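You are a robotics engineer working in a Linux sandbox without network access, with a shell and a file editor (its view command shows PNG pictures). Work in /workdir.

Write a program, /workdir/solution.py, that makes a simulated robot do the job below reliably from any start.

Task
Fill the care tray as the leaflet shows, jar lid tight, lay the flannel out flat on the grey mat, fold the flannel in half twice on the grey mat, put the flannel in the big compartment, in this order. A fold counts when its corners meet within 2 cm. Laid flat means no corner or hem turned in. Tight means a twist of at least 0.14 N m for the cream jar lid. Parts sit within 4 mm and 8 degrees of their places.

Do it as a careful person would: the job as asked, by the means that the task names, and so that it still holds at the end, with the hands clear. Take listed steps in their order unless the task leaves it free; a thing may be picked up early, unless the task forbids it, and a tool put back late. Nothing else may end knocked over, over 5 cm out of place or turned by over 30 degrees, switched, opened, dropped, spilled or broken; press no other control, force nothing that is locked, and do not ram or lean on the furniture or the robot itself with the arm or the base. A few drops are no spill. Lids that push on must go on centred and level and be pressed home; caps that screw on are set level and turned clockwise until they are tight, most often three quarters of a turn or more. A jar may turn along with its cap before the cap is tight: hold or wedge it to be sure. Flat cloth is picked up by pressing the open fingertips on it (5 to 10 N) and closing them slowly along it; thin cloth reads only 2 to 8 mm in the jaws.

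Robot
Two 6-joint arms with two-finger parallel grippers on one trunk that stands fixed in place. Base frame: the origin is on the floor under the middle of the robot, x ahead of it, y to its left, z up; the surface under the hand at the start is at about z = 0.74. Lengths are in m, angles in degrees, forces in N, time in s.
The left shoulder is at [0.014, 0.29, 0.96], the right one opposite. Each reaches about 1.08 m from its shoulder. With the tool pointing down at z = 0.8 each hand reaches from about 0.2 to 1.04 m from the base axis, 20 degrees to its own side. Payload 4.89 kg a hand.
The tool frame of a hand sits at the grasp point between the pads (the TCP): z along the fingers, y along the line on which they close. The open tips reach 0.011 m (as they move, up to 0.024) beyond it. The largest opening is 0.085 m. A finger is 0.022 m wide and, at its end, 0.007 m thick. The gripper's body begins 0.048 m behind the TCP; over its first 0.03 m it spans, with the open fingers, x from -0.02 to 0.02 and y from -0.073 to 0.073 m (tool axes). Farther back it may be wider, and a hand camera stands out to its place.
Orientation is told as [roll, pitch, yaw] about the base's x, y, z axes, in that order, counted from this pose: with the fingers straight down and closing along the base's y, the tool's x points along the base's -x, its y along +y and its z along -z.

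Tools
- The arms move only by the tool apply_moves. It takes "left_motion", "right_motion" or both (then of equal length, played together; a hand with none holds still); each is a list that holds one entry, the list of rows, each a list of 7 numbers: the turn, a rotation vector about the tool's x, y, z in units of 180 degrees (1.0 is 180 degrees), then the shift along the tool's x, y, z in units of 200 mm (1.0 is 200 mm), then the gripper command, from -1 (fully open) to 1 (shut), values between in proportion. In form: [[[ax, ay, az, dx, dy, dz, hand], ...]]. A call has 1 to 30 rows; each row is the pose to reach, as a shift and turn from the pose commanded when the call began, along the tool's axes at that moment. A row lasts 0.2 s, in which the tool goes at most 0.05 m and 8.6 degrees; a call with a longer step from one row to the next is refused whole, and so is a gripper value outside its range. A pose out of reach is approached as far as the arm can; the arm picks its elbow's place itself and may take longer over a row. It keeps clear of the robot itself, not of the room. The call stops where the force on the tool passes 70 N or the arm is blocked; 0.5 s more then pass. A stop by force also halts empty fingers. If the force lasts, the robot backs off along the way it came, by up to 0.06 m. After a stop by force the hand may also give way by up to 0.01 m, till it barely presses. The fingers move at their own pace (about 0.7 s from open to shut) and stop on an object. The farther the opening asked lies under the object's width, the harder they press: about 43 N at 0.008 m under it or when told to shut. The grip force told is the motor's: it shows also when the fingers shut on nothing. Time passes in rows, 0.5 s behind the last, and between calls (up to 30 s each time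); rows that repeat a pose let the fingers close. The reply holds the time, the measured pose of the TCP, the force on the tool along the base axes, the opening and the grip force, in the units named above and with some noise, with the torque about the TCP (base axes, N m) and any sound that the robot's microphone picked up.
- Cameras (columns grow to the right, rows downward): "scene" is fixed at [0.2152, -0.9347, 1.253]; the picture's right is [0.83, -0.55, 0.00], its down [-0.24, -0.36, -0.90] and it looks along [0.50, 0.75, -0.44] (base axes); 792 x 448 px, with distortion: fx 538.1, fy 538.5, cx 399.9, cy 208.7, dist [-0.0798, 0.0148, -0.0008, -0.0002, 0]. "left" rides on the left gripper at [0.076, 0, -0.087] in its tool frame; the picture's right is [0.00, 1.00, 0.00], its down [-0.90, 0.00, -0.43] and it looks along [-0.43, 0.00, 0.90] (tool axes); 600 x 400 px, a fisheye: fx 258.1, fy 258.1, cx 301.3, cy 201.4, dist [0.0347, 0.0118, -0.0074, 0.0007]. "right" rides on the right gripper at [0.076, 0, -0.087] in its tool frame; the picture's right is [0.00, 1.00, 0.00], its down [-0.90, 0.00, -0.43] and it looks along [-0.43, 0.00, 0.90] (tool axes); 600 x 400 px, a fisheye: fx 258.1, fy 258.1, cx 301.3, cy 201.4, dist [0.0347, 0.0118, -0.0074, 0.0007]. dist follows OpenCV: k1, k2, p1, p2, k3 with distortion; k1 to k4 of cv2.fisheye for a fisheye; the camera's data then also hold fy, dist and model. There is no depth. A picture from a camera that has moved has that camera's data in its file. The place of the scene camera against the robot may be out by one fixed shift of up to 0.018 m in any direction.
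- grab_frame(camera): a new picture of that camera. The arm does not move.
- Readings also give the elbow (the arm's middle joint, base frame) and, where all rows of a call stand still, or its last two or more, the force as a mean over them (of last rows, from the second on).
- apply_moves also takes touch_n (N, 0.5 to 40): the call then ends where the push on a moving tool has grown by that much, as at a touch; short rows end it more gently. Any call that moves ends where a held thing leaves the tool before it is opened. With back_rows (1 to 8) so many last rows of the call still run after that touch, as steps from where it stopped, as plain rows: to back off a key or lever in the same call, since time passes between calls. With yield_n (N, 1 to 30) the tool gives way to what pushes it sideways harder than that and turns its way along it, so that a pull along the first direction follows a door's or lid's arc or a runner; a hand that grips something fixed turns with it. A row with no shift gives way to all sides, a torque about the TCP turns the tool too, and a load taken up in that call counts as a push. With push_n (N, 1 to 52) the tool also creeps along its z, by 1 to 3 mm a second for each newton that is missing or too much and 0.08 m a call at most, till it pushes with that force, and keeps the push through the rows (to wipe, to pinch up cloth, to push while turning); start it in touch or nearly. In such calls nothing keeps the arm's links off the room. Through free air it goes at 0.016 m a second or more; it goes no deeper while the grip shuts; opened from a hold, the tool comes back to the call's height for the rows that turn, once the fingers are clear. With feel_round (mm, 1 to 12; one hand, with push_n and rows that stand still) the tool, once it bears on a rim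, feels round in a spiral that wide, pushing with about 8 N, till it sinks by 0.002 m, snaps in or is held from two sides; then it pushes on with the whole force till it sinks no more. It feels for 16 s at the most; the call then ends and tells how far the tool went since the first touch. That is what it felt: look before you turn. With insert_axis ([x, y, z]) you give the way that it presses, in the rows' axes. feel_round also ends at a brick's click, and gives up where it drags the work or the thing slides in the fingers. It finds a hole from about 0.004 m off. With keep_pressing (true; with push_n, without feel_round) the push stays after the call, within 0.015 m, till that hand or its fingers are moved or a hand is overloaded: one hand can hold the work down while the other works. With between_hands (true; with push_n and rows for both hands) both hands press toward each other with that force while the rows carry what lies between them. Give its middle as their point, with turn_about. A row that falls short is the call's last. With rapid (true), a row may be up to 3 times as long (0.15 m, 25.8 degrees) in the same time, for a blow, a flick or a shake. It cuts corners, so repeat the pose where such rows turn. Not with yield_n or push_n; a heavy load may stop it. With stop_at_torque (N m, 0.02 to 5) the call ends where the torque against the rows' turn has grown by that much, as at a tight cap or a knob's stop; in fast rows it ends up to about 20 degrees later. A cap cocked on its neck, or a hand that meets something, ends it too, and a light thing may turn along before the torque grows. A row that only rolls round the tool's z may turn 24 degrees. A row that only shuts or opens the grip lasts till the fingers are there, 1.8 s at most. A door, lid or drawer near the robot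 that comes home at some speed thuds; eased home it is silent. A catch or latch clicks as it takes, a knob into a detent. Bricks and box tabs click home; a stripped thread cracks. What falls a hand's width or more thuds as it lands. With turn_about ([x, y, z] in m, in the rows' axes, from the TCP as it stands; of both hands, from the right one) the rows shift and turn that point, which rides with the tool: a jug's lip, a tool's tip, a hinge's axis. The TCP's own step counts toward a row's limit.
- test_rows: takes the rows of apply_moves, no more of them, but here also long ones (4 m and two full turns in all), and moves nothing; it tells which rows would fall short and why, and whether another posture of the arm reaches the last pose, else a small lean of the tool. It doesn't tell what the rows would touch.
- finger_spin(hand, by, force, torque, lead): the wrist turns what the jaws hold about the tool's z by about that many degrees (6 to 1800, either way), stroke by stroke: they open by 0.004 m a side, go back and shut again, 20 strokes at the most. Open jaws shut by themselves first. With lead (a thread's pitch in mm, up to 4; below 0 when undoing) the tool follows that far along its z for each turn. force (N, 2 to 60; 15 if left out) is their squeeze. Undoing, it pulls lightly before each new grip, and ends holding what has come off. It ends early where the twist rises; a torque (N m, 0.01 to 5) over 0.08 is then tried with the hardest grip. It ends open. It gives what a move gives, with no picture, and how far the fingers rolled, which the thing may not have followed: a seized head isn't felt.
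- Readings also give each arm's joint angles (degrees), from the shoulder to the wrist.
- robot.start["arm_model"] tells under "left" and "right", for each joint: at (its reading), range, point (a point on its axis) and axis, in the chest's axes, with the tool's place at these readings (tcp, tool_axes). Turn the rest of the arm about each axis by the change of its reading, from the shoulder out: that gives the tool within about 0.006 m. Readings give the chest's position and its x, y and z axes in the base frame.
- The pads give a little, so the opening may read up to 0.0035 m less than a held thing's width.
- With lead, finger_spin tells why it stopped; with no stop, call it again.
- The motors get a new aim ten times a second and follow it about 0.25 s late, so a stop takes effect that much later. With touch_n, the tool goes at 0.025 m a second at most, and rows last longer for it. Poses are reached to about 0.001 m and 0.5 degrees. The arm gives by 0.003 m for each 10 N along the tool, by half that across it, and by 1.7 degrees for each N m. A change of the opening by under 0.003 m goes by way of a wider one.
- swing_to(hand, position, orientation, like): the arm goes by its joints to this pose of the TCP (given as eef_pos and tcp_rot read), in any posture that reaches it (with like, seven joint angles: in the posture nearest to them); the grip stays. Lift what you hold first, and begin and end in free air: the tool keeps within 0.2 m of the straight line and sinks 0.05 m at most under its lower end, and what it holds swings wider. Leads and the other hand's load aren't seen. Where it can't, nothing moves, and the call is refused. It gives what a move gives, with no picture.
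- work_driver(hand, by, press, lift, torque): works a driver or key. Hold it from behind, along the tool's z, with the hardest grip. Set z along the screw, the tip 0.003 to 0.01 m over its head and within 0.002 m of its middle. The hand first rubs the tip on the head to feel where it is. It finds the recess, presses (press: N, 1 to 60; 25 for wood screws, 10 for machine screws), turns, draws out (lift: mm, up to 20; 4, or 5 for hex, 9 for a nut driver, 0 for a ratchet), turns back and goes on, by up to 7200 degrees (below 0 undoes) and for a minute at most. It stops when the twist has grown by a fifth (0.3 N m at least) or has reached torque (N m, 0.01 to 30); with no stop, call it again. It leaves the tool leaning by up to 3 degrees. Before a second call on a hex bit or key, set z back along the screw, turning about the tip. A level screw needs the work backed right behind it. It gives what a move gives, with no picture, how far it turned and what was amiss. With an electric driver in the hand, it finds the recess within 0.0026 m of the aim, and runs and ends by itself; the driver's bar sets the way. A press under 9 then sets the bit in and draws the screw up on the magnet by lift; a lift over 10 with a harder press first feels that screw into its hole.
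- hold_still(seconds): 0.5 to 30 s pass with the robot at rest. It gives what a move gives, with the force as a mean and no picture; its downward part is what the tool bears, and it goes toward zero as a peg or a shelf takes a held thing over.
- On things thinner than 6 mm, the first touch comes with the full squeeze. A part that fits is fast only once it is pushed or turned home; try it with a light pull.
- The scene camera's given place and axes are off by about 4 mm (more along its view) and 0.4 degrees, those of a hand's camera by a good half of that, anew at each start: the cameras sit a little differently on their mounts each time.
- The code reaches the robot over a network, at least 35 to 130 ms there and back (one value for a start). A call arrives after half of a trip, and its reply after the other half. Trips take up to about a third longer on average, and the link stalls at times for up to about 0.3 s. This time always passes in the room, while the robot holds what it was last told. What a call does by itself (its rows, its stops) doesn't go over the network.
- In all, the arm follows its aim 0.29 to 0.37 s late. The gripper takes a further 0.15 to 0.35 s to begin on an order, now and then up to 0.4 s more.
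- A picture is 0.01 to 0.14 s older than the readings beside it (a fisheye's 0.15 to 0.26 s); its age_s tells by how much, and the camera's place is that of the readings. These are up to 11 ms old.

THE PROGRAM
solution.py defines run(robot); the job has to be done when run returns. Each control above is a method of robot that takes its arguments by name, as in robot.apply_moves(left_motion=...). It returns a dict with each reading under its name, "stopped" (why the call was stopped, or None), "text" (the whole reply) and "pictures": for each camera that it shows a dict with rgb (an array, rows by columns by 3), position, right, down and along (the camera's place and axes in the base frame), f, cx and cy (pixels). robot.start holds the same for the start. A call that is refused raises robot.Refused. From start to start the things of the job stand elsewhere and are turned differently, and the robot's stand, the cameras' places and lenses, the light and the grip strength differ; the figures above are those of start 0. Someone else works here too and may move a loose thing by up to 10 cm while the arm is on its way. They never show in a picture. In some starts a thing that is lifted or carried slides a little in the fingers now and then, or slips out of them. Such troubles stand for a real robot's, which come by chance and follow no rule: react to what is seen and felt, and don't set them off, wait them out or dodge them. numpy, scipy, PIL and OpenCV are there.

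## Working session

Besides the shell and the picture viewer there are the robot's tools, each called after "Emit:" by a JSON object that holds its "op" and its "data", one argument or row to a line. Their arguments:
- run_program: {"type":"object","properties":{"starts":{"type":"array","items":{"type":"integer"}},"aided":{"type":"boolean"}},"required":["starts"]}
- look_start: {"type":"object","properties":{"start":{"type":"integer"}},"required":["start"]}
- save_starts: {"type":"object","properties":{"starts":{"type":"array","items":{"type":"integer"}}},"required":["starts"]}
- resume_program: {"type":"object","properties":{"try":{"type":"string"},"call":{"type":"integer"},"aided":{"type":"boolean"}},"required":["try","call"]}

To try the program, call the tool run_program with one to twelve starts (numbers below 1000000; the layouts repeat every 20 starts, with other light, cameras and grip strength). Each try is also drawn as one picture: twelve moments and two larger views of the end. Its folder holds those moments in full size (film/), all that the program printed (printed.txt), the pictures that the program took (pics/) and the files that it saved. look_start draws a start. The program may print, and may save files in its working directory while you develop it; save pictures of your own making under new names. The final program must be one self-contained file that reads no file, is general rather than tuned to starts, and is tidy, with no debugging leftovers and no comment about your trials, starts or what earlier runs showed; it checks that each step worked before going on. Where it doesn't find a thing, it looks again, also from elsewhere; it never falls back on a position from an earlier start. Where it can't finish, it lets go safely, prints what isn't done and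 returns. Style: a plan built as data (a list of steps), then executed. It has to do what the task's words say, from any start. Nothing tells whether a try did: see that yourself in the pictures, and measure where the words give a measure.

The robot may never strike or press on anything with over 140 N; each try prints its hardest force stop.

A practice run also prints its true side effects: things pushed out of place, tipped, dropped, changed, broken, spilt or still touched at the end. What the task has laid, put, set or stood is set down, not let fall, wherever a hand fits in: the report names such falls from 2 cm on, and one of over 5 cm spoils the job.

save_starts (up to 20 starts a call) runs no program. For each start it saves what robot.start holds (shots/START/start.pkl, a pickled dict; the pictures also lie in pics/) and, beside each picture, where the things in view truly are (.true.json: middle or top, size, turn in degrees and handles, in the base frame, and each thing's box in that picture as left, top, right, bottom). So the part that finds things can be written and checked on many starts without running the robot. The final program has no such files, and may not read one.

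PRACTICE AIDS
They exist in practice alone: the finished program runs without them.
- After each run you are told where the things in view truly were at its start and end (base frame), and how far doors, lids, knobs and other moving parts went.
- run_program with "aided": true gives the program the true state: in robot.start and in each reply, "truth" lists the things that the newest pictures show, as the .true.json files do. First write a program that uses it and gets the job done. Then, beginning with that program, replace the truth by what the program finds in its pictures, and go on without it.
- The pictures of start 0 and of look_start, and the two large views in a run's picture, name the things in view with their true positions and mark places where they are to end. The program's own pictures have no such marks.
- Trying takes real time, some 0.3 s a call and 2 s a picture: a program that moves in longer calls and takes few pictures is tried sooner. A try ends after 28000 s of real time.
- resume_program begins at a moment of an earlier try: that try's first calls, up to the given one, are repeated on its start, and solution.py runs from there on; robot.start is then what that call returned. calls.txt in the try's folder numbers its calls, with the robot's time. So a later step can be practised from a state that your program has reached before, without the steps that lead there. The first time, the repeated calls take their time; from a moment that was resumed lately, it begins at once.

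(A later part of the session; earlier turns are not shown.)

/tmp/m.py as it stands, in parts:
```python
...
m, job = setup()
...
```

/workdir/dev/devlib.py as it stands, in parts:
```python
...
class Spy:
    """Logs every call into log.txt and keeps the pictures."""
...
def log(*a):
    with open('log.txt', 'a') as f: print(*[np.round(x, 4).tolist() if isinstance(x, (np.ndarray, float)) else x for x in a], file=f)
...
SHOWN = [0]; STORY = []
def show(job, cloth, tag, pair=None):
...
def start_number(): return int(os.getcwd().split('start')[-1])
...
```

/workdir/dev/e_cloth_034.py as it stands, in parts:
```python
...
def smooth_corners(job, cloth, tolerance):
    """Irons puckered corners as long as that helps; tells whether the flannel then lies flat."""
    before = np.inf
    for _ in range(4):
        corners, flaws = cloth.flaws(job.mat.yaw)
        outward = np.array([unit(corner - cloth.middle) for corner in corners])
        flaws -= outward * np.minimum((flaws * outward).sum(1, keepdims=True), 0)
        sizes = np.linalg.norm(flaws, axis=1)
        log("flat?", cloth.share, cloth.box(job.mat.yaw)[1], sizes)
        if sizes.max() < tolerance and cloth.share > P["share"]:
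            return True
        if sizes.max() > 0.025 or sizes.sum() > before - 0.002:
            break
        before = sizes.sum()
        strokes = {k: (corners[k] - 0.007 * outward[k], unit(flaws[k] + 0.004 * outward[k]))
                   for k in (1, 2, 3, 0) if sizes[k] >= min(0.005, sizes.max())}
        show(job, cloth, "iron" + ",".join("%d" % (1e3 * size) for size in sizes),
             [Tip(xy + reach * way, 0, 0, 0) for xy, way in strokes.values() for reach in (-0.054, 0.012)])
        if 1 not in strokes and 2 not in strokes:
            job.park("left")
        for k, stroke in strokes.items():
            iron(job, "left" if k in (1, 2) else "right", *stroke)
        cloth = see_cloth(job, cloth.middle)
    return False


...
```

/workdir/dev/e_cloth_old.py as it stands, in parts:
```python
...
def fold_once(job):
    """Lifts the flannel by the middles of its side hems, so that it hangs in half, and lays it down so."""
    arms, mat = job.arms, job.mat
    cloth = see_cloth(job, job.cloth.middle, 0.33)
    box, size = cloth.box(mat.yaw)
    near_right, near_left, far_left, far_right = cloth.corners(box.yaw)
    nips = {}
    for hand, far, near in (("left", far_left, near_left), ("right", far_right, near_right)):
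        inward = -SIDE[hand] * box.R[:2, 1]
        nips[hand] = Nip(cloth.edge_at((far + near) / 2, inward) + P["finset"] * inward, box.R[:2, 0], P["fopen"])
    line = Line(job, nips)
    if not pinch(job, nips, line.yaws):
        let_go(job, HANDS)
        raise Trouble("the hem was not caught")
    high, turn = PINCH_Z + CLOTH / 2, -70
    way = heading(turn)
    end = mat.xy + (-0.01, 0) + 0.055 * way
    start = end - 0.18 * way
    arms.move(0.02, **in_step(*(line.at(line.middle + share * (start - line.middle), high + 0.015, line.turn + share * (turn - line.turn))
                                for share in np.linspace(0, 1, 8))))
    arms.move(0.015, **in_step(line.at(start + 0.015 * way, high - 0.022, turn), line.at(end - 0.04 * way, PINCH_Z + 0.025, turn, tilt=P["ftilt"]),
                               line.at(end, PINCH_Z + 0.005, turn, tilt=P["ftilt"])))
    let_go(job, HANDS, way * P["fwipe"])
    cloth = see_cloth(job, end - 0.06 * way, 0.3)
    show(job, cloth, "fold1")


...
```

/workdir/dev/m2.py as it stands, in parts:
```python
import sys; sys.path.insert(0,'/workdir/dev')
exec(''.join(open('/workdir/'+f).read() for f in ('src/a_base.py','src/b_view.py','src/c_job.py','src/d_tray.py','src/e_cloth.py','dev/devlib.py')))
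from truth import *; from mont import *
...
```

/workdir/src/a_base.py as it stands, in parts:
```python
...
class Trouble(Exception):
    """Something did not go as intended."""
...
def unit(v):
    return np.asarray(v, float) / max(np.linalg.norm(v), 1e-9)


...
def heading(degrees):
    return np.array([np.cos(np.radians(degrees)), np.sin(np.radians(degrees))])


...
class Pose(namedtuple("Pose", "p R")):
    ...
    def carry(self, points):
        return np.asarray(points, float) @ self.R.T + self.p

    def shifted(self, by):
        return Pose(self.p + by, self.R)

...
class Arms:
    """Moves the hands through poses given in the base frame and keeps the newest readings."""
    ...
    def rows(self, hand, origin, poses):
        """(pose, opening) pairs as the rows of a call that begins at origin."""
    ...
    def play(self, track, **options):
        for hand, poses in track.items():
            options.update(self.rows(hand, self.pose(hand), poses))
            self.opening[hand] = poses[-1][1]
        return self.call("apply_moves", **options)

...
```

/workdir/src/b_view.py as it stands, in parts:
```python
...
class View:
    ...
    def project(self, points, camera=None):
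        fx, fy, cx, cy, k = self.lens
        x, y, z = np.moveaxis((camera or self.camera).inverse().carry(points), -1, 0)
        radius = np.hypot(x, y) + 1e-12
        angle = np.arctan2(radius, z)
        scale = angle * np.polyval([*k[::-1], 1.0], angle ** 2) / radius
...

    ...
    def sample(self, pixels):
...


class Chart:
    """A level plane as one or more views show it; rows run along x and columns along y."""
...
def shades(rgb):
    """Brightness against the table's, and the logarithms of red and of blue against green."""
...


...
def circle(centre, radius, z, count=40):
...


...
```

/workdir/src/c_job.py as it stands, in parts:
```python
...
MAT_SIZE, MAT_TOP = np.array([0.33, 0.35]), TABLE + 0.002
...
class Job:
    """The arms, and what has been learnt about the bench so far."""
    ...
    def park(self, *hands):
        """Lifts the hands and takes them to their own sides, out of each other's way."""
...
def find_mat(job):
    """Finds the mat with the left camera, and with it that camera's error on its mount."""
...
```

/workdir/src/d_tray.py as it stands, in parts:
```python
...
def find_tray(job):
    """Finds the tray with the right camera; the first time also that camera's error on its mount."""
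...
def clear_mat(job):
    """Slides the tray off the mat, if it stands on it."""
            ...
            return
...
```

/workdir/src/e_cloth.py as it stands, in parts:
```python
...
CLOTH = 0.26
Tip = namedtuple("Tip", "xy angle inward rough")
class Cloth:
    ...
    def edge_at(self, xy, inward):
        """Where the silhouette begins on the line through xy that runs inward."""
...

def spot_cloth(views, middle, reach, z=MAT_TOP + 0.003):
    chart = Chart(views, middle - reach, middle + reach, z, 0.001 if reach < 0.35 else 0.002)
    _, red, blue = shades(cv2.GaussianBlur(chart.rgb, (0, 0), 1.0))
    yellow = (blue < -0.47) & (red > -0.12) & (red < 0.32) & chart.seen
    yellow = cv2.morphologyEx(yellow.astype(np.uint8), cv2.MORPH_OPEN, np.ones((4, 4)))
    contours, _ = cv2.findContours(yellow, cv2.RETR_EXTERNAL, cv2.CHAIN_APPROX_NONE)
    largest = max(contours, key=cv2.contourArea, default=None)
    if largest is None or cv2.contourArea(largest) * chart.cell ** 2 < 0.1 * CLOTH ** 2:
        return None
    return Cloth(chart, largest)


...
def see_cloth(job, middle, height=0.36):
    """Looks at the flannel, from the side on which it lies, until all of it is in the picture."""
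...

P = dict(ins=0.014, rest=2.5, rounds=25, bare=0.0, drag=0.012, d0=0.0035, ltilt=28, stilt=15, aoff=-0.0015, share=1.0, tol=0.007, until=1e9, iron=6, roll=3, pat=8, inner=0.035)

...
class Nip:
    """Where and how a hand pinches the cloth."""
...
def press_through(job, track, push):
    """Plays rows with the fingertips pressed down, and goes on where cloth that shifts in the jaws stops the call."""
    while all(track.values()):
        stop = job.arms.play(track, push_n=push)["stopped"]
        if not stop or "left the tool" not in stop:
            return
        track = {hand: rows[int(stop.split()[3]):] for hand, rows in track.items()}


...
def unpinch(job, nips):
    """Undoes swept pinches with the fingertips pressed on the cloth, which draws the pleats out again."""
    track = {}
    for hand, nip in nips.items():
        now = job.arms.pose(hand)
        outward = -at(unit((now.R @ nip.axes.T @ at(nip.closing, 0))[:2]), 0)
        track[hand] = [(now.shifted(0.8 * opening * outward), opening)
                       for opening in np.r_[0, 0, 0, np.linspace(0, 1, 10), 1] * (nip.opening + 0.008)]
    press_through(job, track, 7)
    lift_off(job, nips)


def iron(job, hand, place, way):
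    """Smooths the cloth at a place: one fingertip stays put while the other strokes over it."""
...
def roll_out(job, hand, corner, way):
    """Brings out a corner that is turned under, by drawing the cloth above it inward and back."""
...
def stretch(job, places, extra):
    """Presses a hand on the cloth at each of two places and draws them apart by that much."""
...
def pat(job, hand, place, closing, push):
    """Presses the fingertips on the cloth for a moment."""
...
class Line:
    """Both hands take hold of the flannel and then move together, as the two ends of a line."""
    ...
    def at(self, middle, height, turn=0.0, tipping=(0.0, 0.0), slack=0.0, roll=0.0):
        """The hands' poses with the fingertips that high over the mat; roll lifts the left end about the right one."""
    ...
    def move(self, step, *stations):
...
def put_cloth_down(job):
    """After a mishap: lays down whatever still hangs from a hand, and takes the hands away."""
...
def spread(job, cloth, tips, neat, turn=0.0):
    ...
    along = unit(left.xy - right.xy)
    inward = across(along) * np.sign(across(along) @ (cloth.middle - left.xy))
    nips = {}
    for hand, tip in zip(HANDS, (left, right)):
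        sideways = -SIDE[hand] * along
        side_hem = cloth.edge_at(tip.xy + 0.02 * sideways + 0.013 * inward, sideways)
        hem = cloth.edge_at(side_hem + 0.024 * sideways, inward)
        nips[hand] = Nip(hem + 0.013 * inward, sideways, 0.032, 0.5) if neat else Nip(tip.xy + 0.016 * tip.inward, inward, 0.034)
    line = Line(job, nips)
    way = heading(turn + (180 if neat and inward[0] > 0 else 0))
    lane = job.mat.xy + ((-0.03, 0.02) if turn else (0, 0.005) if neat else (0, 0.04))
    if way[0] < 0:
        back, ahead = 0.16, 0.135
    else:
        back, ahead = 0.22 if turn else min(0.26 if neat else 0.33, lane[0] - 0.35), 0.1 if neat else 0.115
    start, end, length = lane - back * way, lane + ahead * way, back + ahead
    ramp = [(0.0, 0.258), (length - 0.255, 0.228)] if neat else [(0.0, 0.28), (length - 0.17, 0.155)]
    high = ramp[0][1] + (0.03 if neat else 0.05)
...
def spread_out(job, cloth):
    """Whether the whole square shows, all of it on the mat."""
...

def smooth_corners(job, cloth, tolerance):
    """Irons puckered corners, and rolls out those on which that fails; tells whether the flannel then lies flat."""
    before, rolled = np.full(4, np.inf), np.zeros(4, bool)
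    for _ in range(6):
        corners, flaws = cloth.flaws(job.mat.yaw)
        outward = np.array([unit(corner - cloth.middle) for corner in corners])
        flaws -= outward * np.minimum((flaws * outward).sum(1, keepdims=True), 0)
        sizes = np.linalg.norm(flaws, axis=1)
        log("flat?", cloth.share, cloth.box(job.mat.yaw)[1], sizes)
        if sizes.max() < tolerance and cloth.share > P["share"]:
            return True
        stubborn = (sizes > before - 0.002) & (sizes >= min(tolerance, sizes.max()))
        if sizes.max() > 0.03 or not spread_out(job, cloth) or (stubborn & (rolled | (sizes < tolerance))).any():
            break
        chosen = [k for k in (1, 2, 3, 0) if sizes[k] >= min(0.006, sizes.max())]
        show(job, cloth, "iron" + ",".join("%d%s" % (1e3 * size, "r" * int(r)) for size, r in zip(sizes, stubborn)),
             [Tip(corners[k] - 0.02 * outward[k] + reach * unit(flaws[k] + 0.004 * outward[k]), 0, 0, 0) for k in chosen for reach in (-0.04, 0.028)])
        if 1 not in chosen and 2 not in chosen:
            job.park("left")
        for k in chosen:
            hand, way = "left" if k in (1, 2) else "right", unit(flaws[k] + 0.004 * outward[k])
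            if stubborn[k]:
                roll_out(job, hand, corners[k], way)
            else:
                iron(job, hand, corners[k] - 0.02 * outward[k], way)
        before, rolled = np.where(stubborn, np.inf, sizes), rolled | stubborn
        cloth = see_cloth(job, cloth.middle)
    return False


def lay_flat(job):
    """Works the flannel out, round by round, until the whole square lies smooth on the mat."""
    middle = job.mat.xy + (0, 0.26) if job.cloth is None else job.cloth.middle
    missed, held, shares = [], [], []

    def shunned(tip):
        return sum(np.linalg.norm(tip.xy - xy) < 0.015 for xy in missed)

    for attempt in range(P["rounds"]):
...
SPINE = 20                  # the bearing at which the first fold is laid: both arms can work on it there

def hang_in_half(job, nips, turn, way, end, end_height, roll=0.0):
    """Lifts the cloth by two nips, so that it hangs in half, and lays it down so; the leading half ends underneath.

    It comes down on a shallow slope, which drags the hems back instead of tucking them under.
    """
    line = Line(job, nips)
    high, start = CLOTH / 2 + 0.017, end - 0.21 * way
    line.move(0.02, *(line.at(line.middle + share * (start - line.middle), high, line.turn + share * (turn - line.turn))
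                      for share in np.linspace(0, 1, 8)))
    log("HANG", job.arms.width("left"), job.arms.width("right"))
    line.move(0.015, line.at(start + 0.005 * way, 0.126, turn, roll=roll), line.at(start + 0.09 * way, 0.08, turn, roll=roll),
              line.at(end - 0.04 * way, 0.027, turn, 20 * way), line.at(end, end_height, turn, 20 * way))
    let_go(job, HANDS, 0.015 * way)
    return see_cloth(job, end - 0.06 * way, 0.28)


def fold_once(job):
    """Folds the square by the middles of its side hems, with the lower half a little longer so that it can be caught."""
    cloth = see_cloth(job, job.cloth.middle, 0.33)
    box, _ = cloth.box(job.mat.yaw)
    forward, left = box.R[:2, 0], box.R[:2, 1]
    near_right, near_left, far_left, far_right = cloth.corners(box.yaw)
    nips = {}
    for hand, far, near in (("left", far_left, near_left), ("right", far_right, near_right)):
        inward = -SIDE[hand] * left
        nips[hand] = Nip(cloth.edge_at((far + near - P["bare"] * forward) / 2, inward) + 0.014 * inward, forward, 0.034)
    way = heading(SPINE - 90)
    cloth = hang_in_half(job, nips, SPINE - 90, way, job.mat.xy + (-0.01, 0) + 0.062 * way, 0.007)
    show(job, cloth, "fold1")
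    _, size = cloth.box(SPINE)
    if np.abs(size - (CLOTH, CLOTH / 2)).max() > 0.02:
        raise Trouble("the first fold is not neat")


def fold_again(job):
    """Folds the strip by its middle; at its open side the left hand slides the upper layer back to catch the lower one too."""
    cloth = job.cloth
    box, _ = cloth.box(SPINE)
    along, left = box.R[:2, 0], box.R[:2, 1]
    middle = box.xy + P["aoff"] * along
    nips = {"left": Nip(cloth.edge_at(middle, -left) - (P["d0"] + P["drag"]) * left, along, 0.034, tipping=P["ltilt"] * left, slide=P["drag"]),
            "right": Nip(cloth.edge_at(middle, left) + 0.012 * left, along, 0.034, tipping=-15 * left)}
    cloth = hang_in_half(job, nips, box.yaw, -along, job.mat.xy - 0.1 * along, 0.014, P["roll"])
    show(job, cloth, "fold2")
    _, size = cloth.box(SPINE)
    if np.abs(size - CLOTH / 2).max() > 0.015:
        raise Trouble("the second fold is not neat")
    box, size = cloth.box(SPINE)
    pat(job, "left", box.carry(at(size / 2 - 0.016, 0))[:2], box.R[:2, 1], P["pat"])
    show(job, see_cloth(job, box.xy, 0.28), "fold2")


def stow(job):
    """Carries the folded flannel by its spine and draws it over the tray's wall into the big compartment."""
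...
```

```bash
cd /workdir && grep -v "^#" runs/049_start84/log.txt | head -20; cat runs/049_start84/printed.txt | head -30; cat runs/050_start84/printed.txt | head -30; python3 dev/story.py 047; python3 dev/an5.py 047
```

```text
VARIANT dict(n=2, want=0.02, f2=0)
SHOW 2 flat s1.05 o0.98 FL [[0.869, 0.051, 0.753], [0.61, 0.047, 0.743], [0.6, 0.312, 0.745], [0.863, 0.315, 0.753]] open 0.98 top 0.753
SHOW 10 stretched15 s1.06 o1.00 FL [[0.87, 0.051, 0.752], [0.609, 0.045, 0.743], [0.602, 0.313, 0.745], [0.866, 0.317, 0.753]] open 1.0 top 0.753
SHOW 18 stretched11 s1.06 o1.00 FL [[0.87, 0.051, 0.752], [0.608, 0.045, 0.743], [0.603, 0.312, 0.745], [0.866, 0.318, 0.753]] open 1.0 top 0.753
HANG 0.0023 0.0024
LOC fold1 [[-135, 0, -2], [-132, -1, 0], [134, 2, 6], [134, 0, -3]] [268.0, 133.0]
SHOW 33 fold1 s0.53 o0.51 gap 3 9 FL [[0.57, 0.157, 0.744], [0.573, 0.157, 0.746], [0.824, 0.247, 0.752], [0.824, 0.245, 0.743]] open 0.51 top 0.757
flat s1.05 o0.98
diag seen [372.2 377.6] corners [369.3 376.4] true [368.6 374.8]
stretched15 s1.06 o1.00
diag seen [377.4 376.1] corners [374.9 375.5] true [374.2 374.8]
stretched11 s1.06 o1.00
diag seen [379.2 374.6] corners [377.1 373.5] true [375.6 373.4]
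[[-135,0,-2],[-132,-1,0],[134,2,6],[134,0,-3]]
fold1 s0.53 o0.51 gap 3 9
TROUBLE the second fold is not neat
flat s1.05 o0.98
diag seen [372.5 378. ] corners [369.9 376.4] true [368.6 374.8]
stretched5 s1.05 o0.98
diag seen [372.9 378.1] corners [370.7 376.4] true [369.3 374.8]
stretched5 s1.05 o0.98
diag seen [373.3 377.2] corners [370.  376.4] true [369.3 374.8]
[[-136,0,-2],[-131,-1,0],[136,1,6],[132,0,-3]]
fold1 s0.54 o0.51 gap 5 9
[[19,-11,-4],[-13,15,-4],[-5,-1,9],[-1,-4,-1]]
fold2 s0.31 o0.28 gap 41
02 
    CYCLE .23(inf) .42(5.1)R+ .68(1.9)N- 1.01(iron11,14,3,5) 1.00(iron8,8,4,6) 1.00(iron8r,6,3,1) 1.00(iron6,7r,3,3) 1.01(1.0)N+ 1.02(iron8,11,0,1) 1.01(iron3,9r,2,1) 1.03(iron4,8,1,2) 1.03(1.3)N- 
    TROUBLE the flannel does not lie flat
05 
    CYCLE .34(15.1) .38(3.8)R+ .73(0.7)N- [FLAT s1.03 o0.98] w2.1,2.8 [[134,-2,-2],[-131,-1,0],[-134,2,3],[131,1,1]][267.0,133.0] [fold1 s0.53 o0.51 gap 5 5] w3.6,3.8 [[2,3,1],[4,-10,-4],[-5,3,-4],[-1,4,7]][136.0,136.0] [fold2 s0.28 o0.27 gap 18] [[2,3,1],[4,-9,-3],[-5,2,-3],[-2,4,6]][137.0,136.0] [fold2 s0.28 o0.27 gap 16] [[4,-1,1],[3,-4,-3],[0,3,-4],[-7,2,5]][139.0,135.0] [stowed s0.28 o0.25 gap 13]
08 
    CYCLE .27(inf) .32(6.5)R+ .58(7.4)R+ .63(3.5)R+ .91(4.4)N- 1.00(iron4,4,16,5) [FLAT s1.03 o0.97] w2.5,2.7 [[-135,0,-1],[-129,-8,4],[131,5,1],[133,3,-2]][267.0,130.0] [fold1 s0.52 o0.50 gap 3 11] w3.1,2.1 [[15,-3,-4],[-6,4,-2],[-6,0,4],[-4,0,0]][143.0,136.0] [fold2 s0.29 o0.27 gap 23] [[16,-3,-3],[-5,4,-1],[-7,0,3],[-4,0,1]][143.0,136.0] [fold2 s0.29 o0.27 gap 23] [[17,-2,-1],[-3,4,-2],[-9,0,3],[-5,-2,0]][140.0,148.0] [stowed s0.31 o0.27 gap 25]
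14 
    CYCLE .25(inf) .42(3.1)R+ .96(1.3)N- [FLAT s1.04 o1.00] w2.9,2.2 [[-126,5,0],[-138,3,-3],[128,7,3],[137,-16,2]][270.0,135.0] [fold1 s0.55 o0.52 gap 12 24] w2.2,2.8 [[-17,8,-4],[2,7,-3],[4,7,4],[11,-22,4]][137.0,141.0] [fold2 s0.29 o0.28 gap 41] [[-17,8,-3],[1,7,-2],[4,8,1],[12,-22,5]][137.0,142.0] [fold2 s0.29 o0.28 gap 42] [[-13,9,-5],[5,6,-4],[8,5,1],[-1,-20,6]][146.0,139.0] [stowed s0.30 o0.27 gap 33]
17 
    CYCLE .35(inf) .48(4.0)R+ .94(0.8)N- .94(2.5)N+ .94(1.8)N- .96(2.0)xshort .40(6.1)R+ .46(5.1)R+ 1.00(2.2)N- 
    TROUBLE the flannel does not lie flat
81 
    CYCLE .26(inf) .36(5.0)R+ .41(5.4)R+ .51(4.1)R+ 1.00(iron5,8,17,3) 1.01(iron5,0,12,3) 1.00(iron5,0,12r,3) [FLAT s1.03 o0.97] w2.8,2.3 [[139,5,-3],[-122,5,2],[-141,-15,-4],[124,6,5]][270.0,135.0] [fold1 s0.55 o0.53 gap 17 28] w2.3,2.4 [[4,6,0],[1,0,-5],[8,-12,-5],[-13,7,9]][136.0,137.0] [fold2 s0.28 o0.26 gap 31] [[4,6,0],[2,-1,-4],[7,-12,-4],[-13,7,8]][136.0,137.0] [fold2 s0.28 o0.27 gap 31] [[5,0,1],[0,2,-5],[9,-3,-5],[-13,2,10]][138.0,139.0] [stowed s0.29 o0.26 gap 27]
83 
    CYCLE .25(inf) .42(6.4)R+ .51(5.6)R+ .95(1.3)N- [FLAT s1.04 o0.99] w1.7,2.8 [[-130,-7,3],[-136,3,-1],[132,14,0],[134,-9,0]][269.0,138.0] [fold1 s0.55 o0.52 gap 12 23] again:l 
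    TROUBLE stopped in row 2 (left hand): the held thing left th
84 
    CYCLE .32(5.1)R+ 1.05(iron5,1,11,5) [FLAT s1.05 o0.98] w2.4,2.4 [[-136,0,-2],[-131,-2,0],[135,1,5],[132,0,-3]][269.0,133.0] [fold1 s0.54 o0.51 gap 6 8] w2.1,2.1 [[0,-2,-1],[-8,51,-1],[-2,38,2],[10,-86,-1]][145.0,172.0] [fold2 s0.36 o0.34 gap 138] 
    TROUBLE the second fold is not neat
87 
    CYCLE .25(inf) .42(5.4)R+ .54(2.5)R+ 1.01(0.4)N- 1.03(iron3,3,6,13) [FLAT s1.01 o0.96] w2.4,1.8 [[130,1,7],[135,-12,-1],[-128,6,-1],[-137,4,-3]][270.0,132.0] [fold1 s0.53 o0.51 gap 8 16] w1.3,2.4 [[-3,9,6],[-10,-8,4],[4,-6,-9],[8,5,-2]][135.0,142.0] [fold2 s0.28 o0.26 gap 23] [[-2,12,2],[-9,-9,5],[4,-8,-6],[7,5,0]][135.0,143.0] [fold2 s0.28 o0.26 gap 23] [[-1,7,4],[-11,-13,1],[3,3,-7],[10,3,1]][146.0,135.0] [stowed s0.29 o0.26 gap 26]
90 
    CYCLE .28(inf) .35(9.6) .50(6.7)R+ .80(0.9)N- [FLAT s1.03 o0.98] w2.4,2.1 [[-135,1,-2],[-125,3,3],[140,4,-2],[121,-8,2]][271.0,130.0] [fold1 s0.53 o0.50 gap 11 23] w2.3,1.9 [[0,-57,-9],[-40,62,5],[-8,50,8],[47,-55,-2]][168.0,148.0] [fold2 s0.36 o0.33 gap 145] 
    TROUBLE the second fold is not neat
94 
    CYCLE .25(inf) .40(4.5)R+ .52(1.6)R+ 1.01(0.9)N- 1.01(iron6,2,11,14) 1.02(iron4,1,1,8) [FLAT s1.01 o0.96] w2.5,2.5 [[-135,-1,-1],[133,-1,-3],[133,1,4],[-131,1,0]][266.0,133.0] [fold1 s0.53 o0.51 gap 5 7] w2.3,2.0 [[14,-6,-4],[-5,2,0],[-3,-1,9],[-6,5,-4]][139.0,134.0] [fold2 s0.28 o0.26 gap 22] [[14,-6,-4],[-5,2,0],[-3,-1,7],[-6,5,-4]][139.0,134.0] [fold2 s0.28 o0.26 gap 22] [[16,-4,-2],[-13,3,-2],[-10,2,6],[7,-2,-3]][138.0,146.0] [stowed s0.30 o0.27 gap 29]
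99 
    CYCLE .25(inf) .29(3.2) .47(4.5)R+ .88(0.6)N- .99(iron0,7,3,8) 1.01(iron2,10r,6,2) [FLAT s1.01 o0.97] w1.9,1.6 [[-134,-7,1],[-132,0,-1],[137,3,-1],[129,4,0]][266.0,132.0] [fold1 s0.52 o0.50 gap 7 8] again:l w2.7,2.3 [[-6,5,-2],[-8,4,6],[15,-6,-2],[-1,-3,-1]][139.0,139.0] [fold2 s0.29 o0.27 gap 26] [[-7,5,-2],[-9,4,4],[15,-6,-2],[0,-3,-1]][139.0,139.0] [fold2 s0.29 o0.27 gap 26] [[-7,7,-3],[-3,1,2],[12,-6,1],[-2,-2,2]][141.0,141.0] [stowed s0.30 o0.26 gap 22]
047:105  skew   3   9  a   3   3 b  -3  -3 | off in  -0 out   3 w 4.5 4.4 along   -5    4    2   -1 lat    2  -10    3    4 z  1  1  6 12 gap 18
047:108  skew   2  -5  a   2  -7 b  -2   8 | off in   6 out   3 w 2.3 4.7 along   -6   15   -4   -6 lat    4   -3   -0   -0 z  4  2  6 10 gap 23
047:114  skew  -2   1  a -10 -11 b  23  -2 | off in   5 out  -6 w 2.2 2.8 along  -17    2    4   10 lat    8    7    7  -23 z  1  2  9  9 gap 41
047:81   skew   7  23  a  15  20 b  -1  19 | off in  -6 out  11 w 2.3 2.8 along    7    1    5  -13 lat  -12   -0    6    7 z  1  1  6 15 gap 31
047:83   skew   6   6  a  -2  -6 b  23  10
047:84   skew  -5  -4  a  -4  -6 b  -1   2 | off in   3 out  -1 w 2.1 4.9 along  -13    0   18   -6 lat   50   -2  -85   37 z  1  1  1  4 gap 138
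047:87   skew   0   2  a  -6  -8 b  13  -2 | off in   5 out  -2 w 3.9 2.4 along    4    8   -3  -10 lat   -6    5    9   -8 z  1  8 16 14 gap 23
047:90   skew -19 -10  a -19 -11 b -12  -3 | off in  12 out  -3 w 2.3 3.9 along  -23  -14   32    5 lat   69  -55  -65   51 z 15  1  8 18 gap 145
047:94   skew  -2  38  a  -1  -5 b  -2  -1 | off in   6 out   3 w 2.3 2.4 along   -5   14   -5   -3 lat    5   -6    2   -1 z  1  1  5 14 gap 22
047:99   skew   7   5  a   7   3 b  -1   8 | off in  -0 out   5 w 0.0 2.3 along   -6   -8   15   -1 lat    5    3   -5   -3 z  1  9  1  2 gap 26
```

```bash
cd /workdir && cp src/e_cloth.py dev/e_cloth_051.py && python3 - <<'EOF'
import re
s = open('src/e_cloth.py').read()

s = s.replace('''        track = {hand: rows[int(stop.split()[3]):] for hand, rows in track.items()}
''', '''        done = int(stop.split()[3])
        track = {hand: (rows[done - 1:done] * 3 * bool(rows[done:]) + rows[done:])[-30:] for hand, rows in track.items()}
        log("RESUMED PRESS", done)
''').replace('''    while all(track.values()):
        stop = job.arms.play(track, push_n=push)["stopped"]
        if not stop or "left the tool" not in stop:
            return
''', '''    for _ in range(4):
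        stop = all(track.values()) and job.arms.play(track, push_n=push)["stopped"]
        if not stop or "left the tool" not in stop:
            return
''')

s = s.replace('''def spot_cloth(views, middle, reach, z=MAT_TOP + 0.003):
    chart = Chart(views, middle - reach, middle + reach, z, 0.001 if reach < 0.35 else 0.002)
    _, red, blue = shades(cv2.GaussianBlur(chart.rgb, (0, 0), 1.0))
    yellow = (blue < -0.47) & (red > -0.12) & (red < 0.32) & chart.seen
''', '''def is_cloth(rgb):
    _, red, blue = shades(rgb)
    return (blue < -0.47) & (red > -0.12) & (red < 0.32)


def spot_cloth(views, middle, reach, z=MAT_TOP + 0.003):
    chart = Chart(views, middle - reach, middle + reach, z, 0.001 if reach < 0.35 else 0.002)
    yellow = is_cloth(cv2.GaussianBlur(chart.rgb, (0, 0), 1.0)) & chart.seen
''')

s = s.replace('''    """Undoes swept pinches with''', '''    """Undoes pinches with''').replace("now.shifted(0.8 * opening * outward)", "now.shifted(1.6 * nip.sweep * opening * outward)")

a = s.index('def smooth_corners'); b = s.index('def lay_flat')
s = s[:a] + '''def square_up(job, corners, skew):
    """Stretches the flannel along its shorter diagonal; skew is by how much the one to the far left is the longer."""
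    left, right = corners[[1, 3] if skew > 0 else [2, 0]]
    way = unit(left - right)
    stretch(job, {"left": left - 0.03 * way, "right": right + 0.03 * way}, min(0.006 + abs(skew) / 0.6, 0.03))


def smooth_corners(job, cloth, tolerance):
    """Squares the flannel, irons puckered corners and rolls out those on which that fails; tells whether it then lies flat."""
    before, rolled, stretches = np.full(4, np.inf), np.zeros(4, bool), 0
    for _ in range(10):
        corners, flaws = cloth.flaws(job.mat.yaw)
        square = corners + flaws
        skew = np.subtract(*np.linalg.norm(square[2:] - square[:2], axis=1))
        sides = np.linalg.norm(square - np.roll(square, 1, 0), axis=1)
        outward = np.array([unit(corner - cloth.middle) for corner in corners])
        flaws -= outward * np.minimum((flaws * outward).sum(1, keepdims=True), 0)
        sizes = np.linalg.norm(flaws, axis=1)
        log("flat?", cloth.share, cloth.box(job.mat.yaw)[1], sizes, "skew", skew, "sides", sides)
        if sizes.max() > 0.03 or not spread_out(job, cloth):
            break
        smooth = sizes.max() < tolerance and cloth.share > P["share"]
        if stretches < 5 and (abs(skew) > (0.004 if smooth else 0.012) or not stretches and not smooth or smooth and sides.min() < P["side"] and stretches < 2):
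            show(job, cloth, "skew%d," % (1e3 * skew) + ",".join("%d" % (1e3 * size) for size in sizes))
            square_up(job, square, skew)
            stretches += 1
        elif smooth:
            return sides.min() > P["side"] and abs(skew) < 0.008
        else:
            stubborn = (sizes > before - 0.002) & (sizes >= min(tolerance, sizes.max()))
            if (stubborn & (rolled | (sizes < tolerance))).any():
                break
            chosen = [k for k in (1, 2, 3, 0) if sizes[k] >= min(0.006, sizes.max())]
            show(job, cloth, "iron" + ",".join("%d%s" % (1e3 * size, "r" * int(r)) for size, r in zip(sizes, stubborn)),
                 [Tip(corners[k] - 0.02 * outward[k] + reach * unit(flaws[k] + 0.004 * outward[k]), 0, 0, 0) for k in chosen for reach in (-0.04, 0.028)])
            if 1 not in chosen and 2 not in chosen:
                job.park("left")
            for k in chosen:
                hand, way = "left" if k in (1, 2) else "right", unit(flaws[k] + 0.004 * outward[k])
                if stubborn[k]:
                    roll_out(job, hand, corners[k], way)
                else:
                    iron(job, hand, corners[k] - 0.02 * outward[k], way)
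            before, rolled = np.where(stubborn, np.inf, sizes), rolled | stubborn
        cloth = see_cloth(job, cloth.middle)
    return False


''' + s[b:]
s = s.replace("P = dict(", "P = dict(side=0.257, ")

s = s.replace('''def hang_in_half(job, nips, turn, way, end, end_height, roll=0.0):
    """Lifts the cloth by two nips, so''', '''def hang_in_half(job, line, turn, way, end, end_height, roll=0.0):
    """Lifts the cloth by a line, so''').replace('''    line = Line(job, nips)
    high, start = CLOTH''', '''    high, start = CLOTH''')
s = s.replace("near_right, near_left, far_left, far_right = cloth.corners(box.yaw)\n    nips", "corners, flaws = cloth.flaws(box.yaw)\n    near_right, near_left, far_left, far_right = corners + flaws / 2\n    nips")
s = s.replace('(far + near - P["bare"] * forward) / 2', '(far + near) / 2').replace("hang_in_half(job, nips, SPINE - 90", "hang_in_half(job, Line(job, nips), SPINE - 90")
s = s.replace("Folds the square by the middles of its side hems, with the lower half a little longer so that it can be caught.", "Folds the square by the middles of its side hems.")

a = s.index('def fold_again'); b = s.index('    show(job, cloth, "fold2")\n    _, size')
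s = s[:a] + '''def take_strip(job):
    """Takes the strip by its middle. At the open side the left hand slides the upper layer back to get at the lower one."""
    for slide in (P["drag"], 0.016, 0.02):
        cloth = job.cloth
        box, _ = cloth.box(SPINE)
        along, left = box.R[:2, 0], box.R[:2, 1]
        middle = box.xy + P["aoff"] * along
        hem = cloth.edge_at(middle, -left)
        nips = {"left": Nip(hem - (P["d0"] + slide) * left, along, 0.034, tipping=P["ltilt"] * left, slide=slide),
                "right": Nip(cloth.edge_at(middle, left) + 0.012 * left, along, 0.034, tipping=-15 * left)}
        line = Line(job, nips)
        line.move(0.02, line.at(line.middle, 0.045, line.turn))
        view = job.view("left")
        below = np.array([[at(hem + a * along - b * left, MAT_TOP + 0.002) for a in np.linspace(-0.008, 0.008, 9)] for b in np.linspace(0.008, 0.03, 9)])
        share = is_cloth(view.sample(view.project(below))).mean()
        glance(view, below, "under%.2f" % share)
        if share < 0.5:
            return line
        line.move(0.01, line.at(line.middle, 0.008, line.turn))
        unpinch(job, nips)
        show(job, see_cloth(job, box.xy, 0.28), "fold1")
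    raise Trouble("the lower layer was not caught")


def fold_again(job):
    """Folds the strip by its middle."""
    yaw = job.cloth.box(SPINE)[0].yaw
    cloth = hang_in_half(job, take_strip(job), yaw, -heading(yaw), job.mat.xy - 0.1 * heading(yaw), 0.014, P["roll"])
''' + s[b:]
s = s.replace('''    box, size = cloth.box(SPINE)
    pat(job, "left", box.carry(at(size / 2 - 0.016, 0))[:2], box.R[:2, 1], P["pat"])
    show(job, see_cloth(job, box.xy, 0.28), "fold2")
''', '')
open('src/e_cloth.py', 'w').write(s)
open('dev/devlib.py', 'a').write('''
def glance(view, points, tag):
    im = np.ascontiguousarray(np.clip(view.rgb, 0, 255).astype(np.uint8)[..., ::-1]); px = view.project(points)
    for q in px[[0, -1]][:, [0, -1]].reshape(-1, 2): cv2.circle(im, (int(q[0]), int(q[1])), 2, (0, 0, 255), -1)
    im = np.ascontiguousarray(im[:, 100:500]); cv2.putText(im, tag, (5, 390), 0, 0.6, (255, 255, 255), 1)
    cv2.imwrite('c%02d.png' % SHOWN[0], im); SHOWN[0] += 1; STORY.append(tag); log('SHOW', 0, tag, 's0')
''')
EOF
grep -n "stopped in row" -m3 runs/047_start83/log.txt | cut -c1-300; cat /tmp/m.py; sed -n 1,60p dev/mock.py
```

```text
52:#46 apply t=105 {'touch_n': 2.5} l [0.3989, 0.1405, 1.0928] [-0.2, 0.2, -88.9] F[0.5, -1.4, -0.2] w0.0018 r [0.3989, -0.0729, 1.0907] [-0.2, -0.3, 91.0] F[-0.1, 1.7, -0.3] w0.0031 stopped in row 10 (left hand): touch
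68:#60 apply t=143 {'touch_n': 2.5} l [0.3961, 0.1517, 1.0885] [0.3, -0.1, -88.8] F[0.3, -2.2, 0.5] w0.0026 r [0.3982, -0.0862, 1.0913] [0.3, 0.1, 90.9] F[-1.4, 1.7, 0.2] w0.0018 stopped in row 8 (left hand): touch
84:#74 apply t=180 {'touch_n': 2.5} l [0.8857, 0.1051, 1.05] [-3.5, -7.0, 1.8] F[-0.4, -2.3, -0.6] w0.0024 r [0.8836, -0.1033, 1.0512] [3.1, -7.4, 1.2] F[0.4, 2.5, -0.6] w0.0025 stopped in row 10 (right hand): touch
exec(open('/workdir/dev/mock.py').read())
m, job = setup()
L = [l.split() for l in open('/workdir/runs/032_start82/log.txt') if l.startswith('SHOW')]
cl = [spot_cloth([load_view('/workdir/runs/032_start82/p%03d.pkl' % int(w[1]))], np.array([0.72, 0.05 + 0.2 * (k == 0)]), 0.3) for k, w in enumerate(L[:7])]
job.mat = Pose(np.array([0.728, 0.045, MAT_TOP]), np.eye(3))
solution.see_cloth = lambda *a: job.cloth; solution.show = lambda *a: None; solution.find_tray_again = lambda *a: None
VERB = True
drag_out(job, best_tip(job, cl[0], lambda t: 0, 0), 0.016); print('--')
c, tips = best_pair(job, cl[1], lambda t: 0, None); spread(job, cl[1], tips, False); print('--')
VERB = False
c, tips = best_pair(job, cl[2], lambda t: 0, None); spread(job, cl[2], tips, True); spread(job, cl[2], tips, True, -50)
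job.cloth = cl[3]; print(smooth_corners(job, cl[3], 0.001))
job.cloth = cl[5]; stow(job); print('ok')
for f, k in ((fold_once, 3), (fold_again, 4)):
    job.cloth = cl[k]; solution.see_cloth = lambda *a: cl[k + (f is fold_again)]
    try: f(job); print('ok')
    except Trouble as e: print(e)
import sys, os, glob, pickle; sys.path.insert(0, '/workdir'); sys.path.insert(0, '/workdir/dev')
os.makedirs('/tmp/mock_start20', exist_ok=True); os.chdir('/tmp/mock_start20')
from solution import *
import solution, truth as T
class Mock:
    class Refused(Exception): pass
    def __init__(s):
        s.start = dict(T.start(0)); s.r = {k: v for k, v in s.start.items() if k not in ('pictures', 'truth')}; s.truth = {}; s.n = 0; s.pic = None
    def apply_moves(s, **kw):
        for h in HANDS:
            if h + '_motion' in kw:
                rows = np.array(kw[h + '_motion'][0]); assert 1 <= len(rows) <= 30, len(rows)
                o = Pose(np.array(s.r[h + '_eef_pos']), Rotation.from_euler('xyz', s.r[h + '_tcp_rot'], degrees=True).as_matrix() @ DOWN); prev = o
                for r in rows:
                    p = o @ Pose(r[3:6] * 0.2, turned(r[:3] * np.pi)); assert np.linalg.norm(p.p - prev.p) <= 0.05 and angle_between(p.R, prev.R) <= 8.6 and abs(r[6]) <= 1; prev = p
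                s.r[h + '_eef_pos'] = p.p; s.r[h + '_tcp_rot'] = Rotation.from_matrix(p.R @ DOWN).as_euler('xyz', degrees=True); s.r[h + '_width'] = max(0.002, (1 - r[6]) / 2 * OPEN)
                if VERB: print(h[0], len(rows), np.round(p.p, 3), np.round(s.r[h + '_tcp_rot']), round(s.r[h + '_width'], 3), {k: v for k, v in kw.items() if 'motion' not in k} or '')
        return dict(s.r, stopped=None, text='')
    def grab_frame(s, camera): return {'pictures': {camera: s.pic}}
VERB = False
def setup(run='026_start20'):
    m = Mock(); job = Job(Arms(m)); job.mat = Pose(np.array([0.628, 0.045, MAT_TOP]), np.eye(3)); job.tray = Pose(np.array([0.859, -0.38, TABLE]), yawed(-175))
    return m, job
def cloth_of(f):
    v = load_view(f); return spot_cloth([v], np.array([0.62, 0.05]), 0.3)
```

```bash
cd /workdir && cat > dev/t6.py <<'EOF'
def run(robot):
    robot = Spy(robot); job = Job(Arms(robot)); n = start_number()
    try:
        find_mat(job); log('mat', job.mat.p, job.mat.yaw, job.mount_error['left'])
        find_tray(job); clear_mat(job); log('tray', job.tray.p, job.tray.yaw, job.mount_error['right'])
        P['until'] = 360
        while job.arms.readings['clock'] < P['until']:
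            log("CYCLE")
            try:
                lay_flat(job); fold_once(job); fold_again(job); stow(job); break
            except Trouble as e:
                log('TROUBLE', e); STORY.append('TROUBLE %s' % e); put_cloth_down(job)
    except Trouble as e: print('TROUBLE', e); log('TROUBLE', e)
EOF
dev/mk t6 && sed -i 's/^VERB = True/VERB = False; m.pic = pickle.load(open("\/workdir\/runs\/032_start82\/p%03d.pkl" % int(L[3][1]), "rb"))["pic"]/' /tmp/m.py && python3 /tmp/m.py && tail -5 /tmp/mock_start20/log.txt | cut -c1-200
```

```text
--
--
False
ok
the first fold is not neat
the lower layer was not caught
flat? 1.0059 [0.2619, 0.2568] [0.0001, 0.0061, 0.0011, 0.0057] skew 0.0095 sides [0.264, 0.2601, 0.2596, 0.2544]
HANG 0.002 0.002
SHOW 0 under1.00 s0
SHOW 0 under1.00 s0
SHOW 0 under1.00 s0
```

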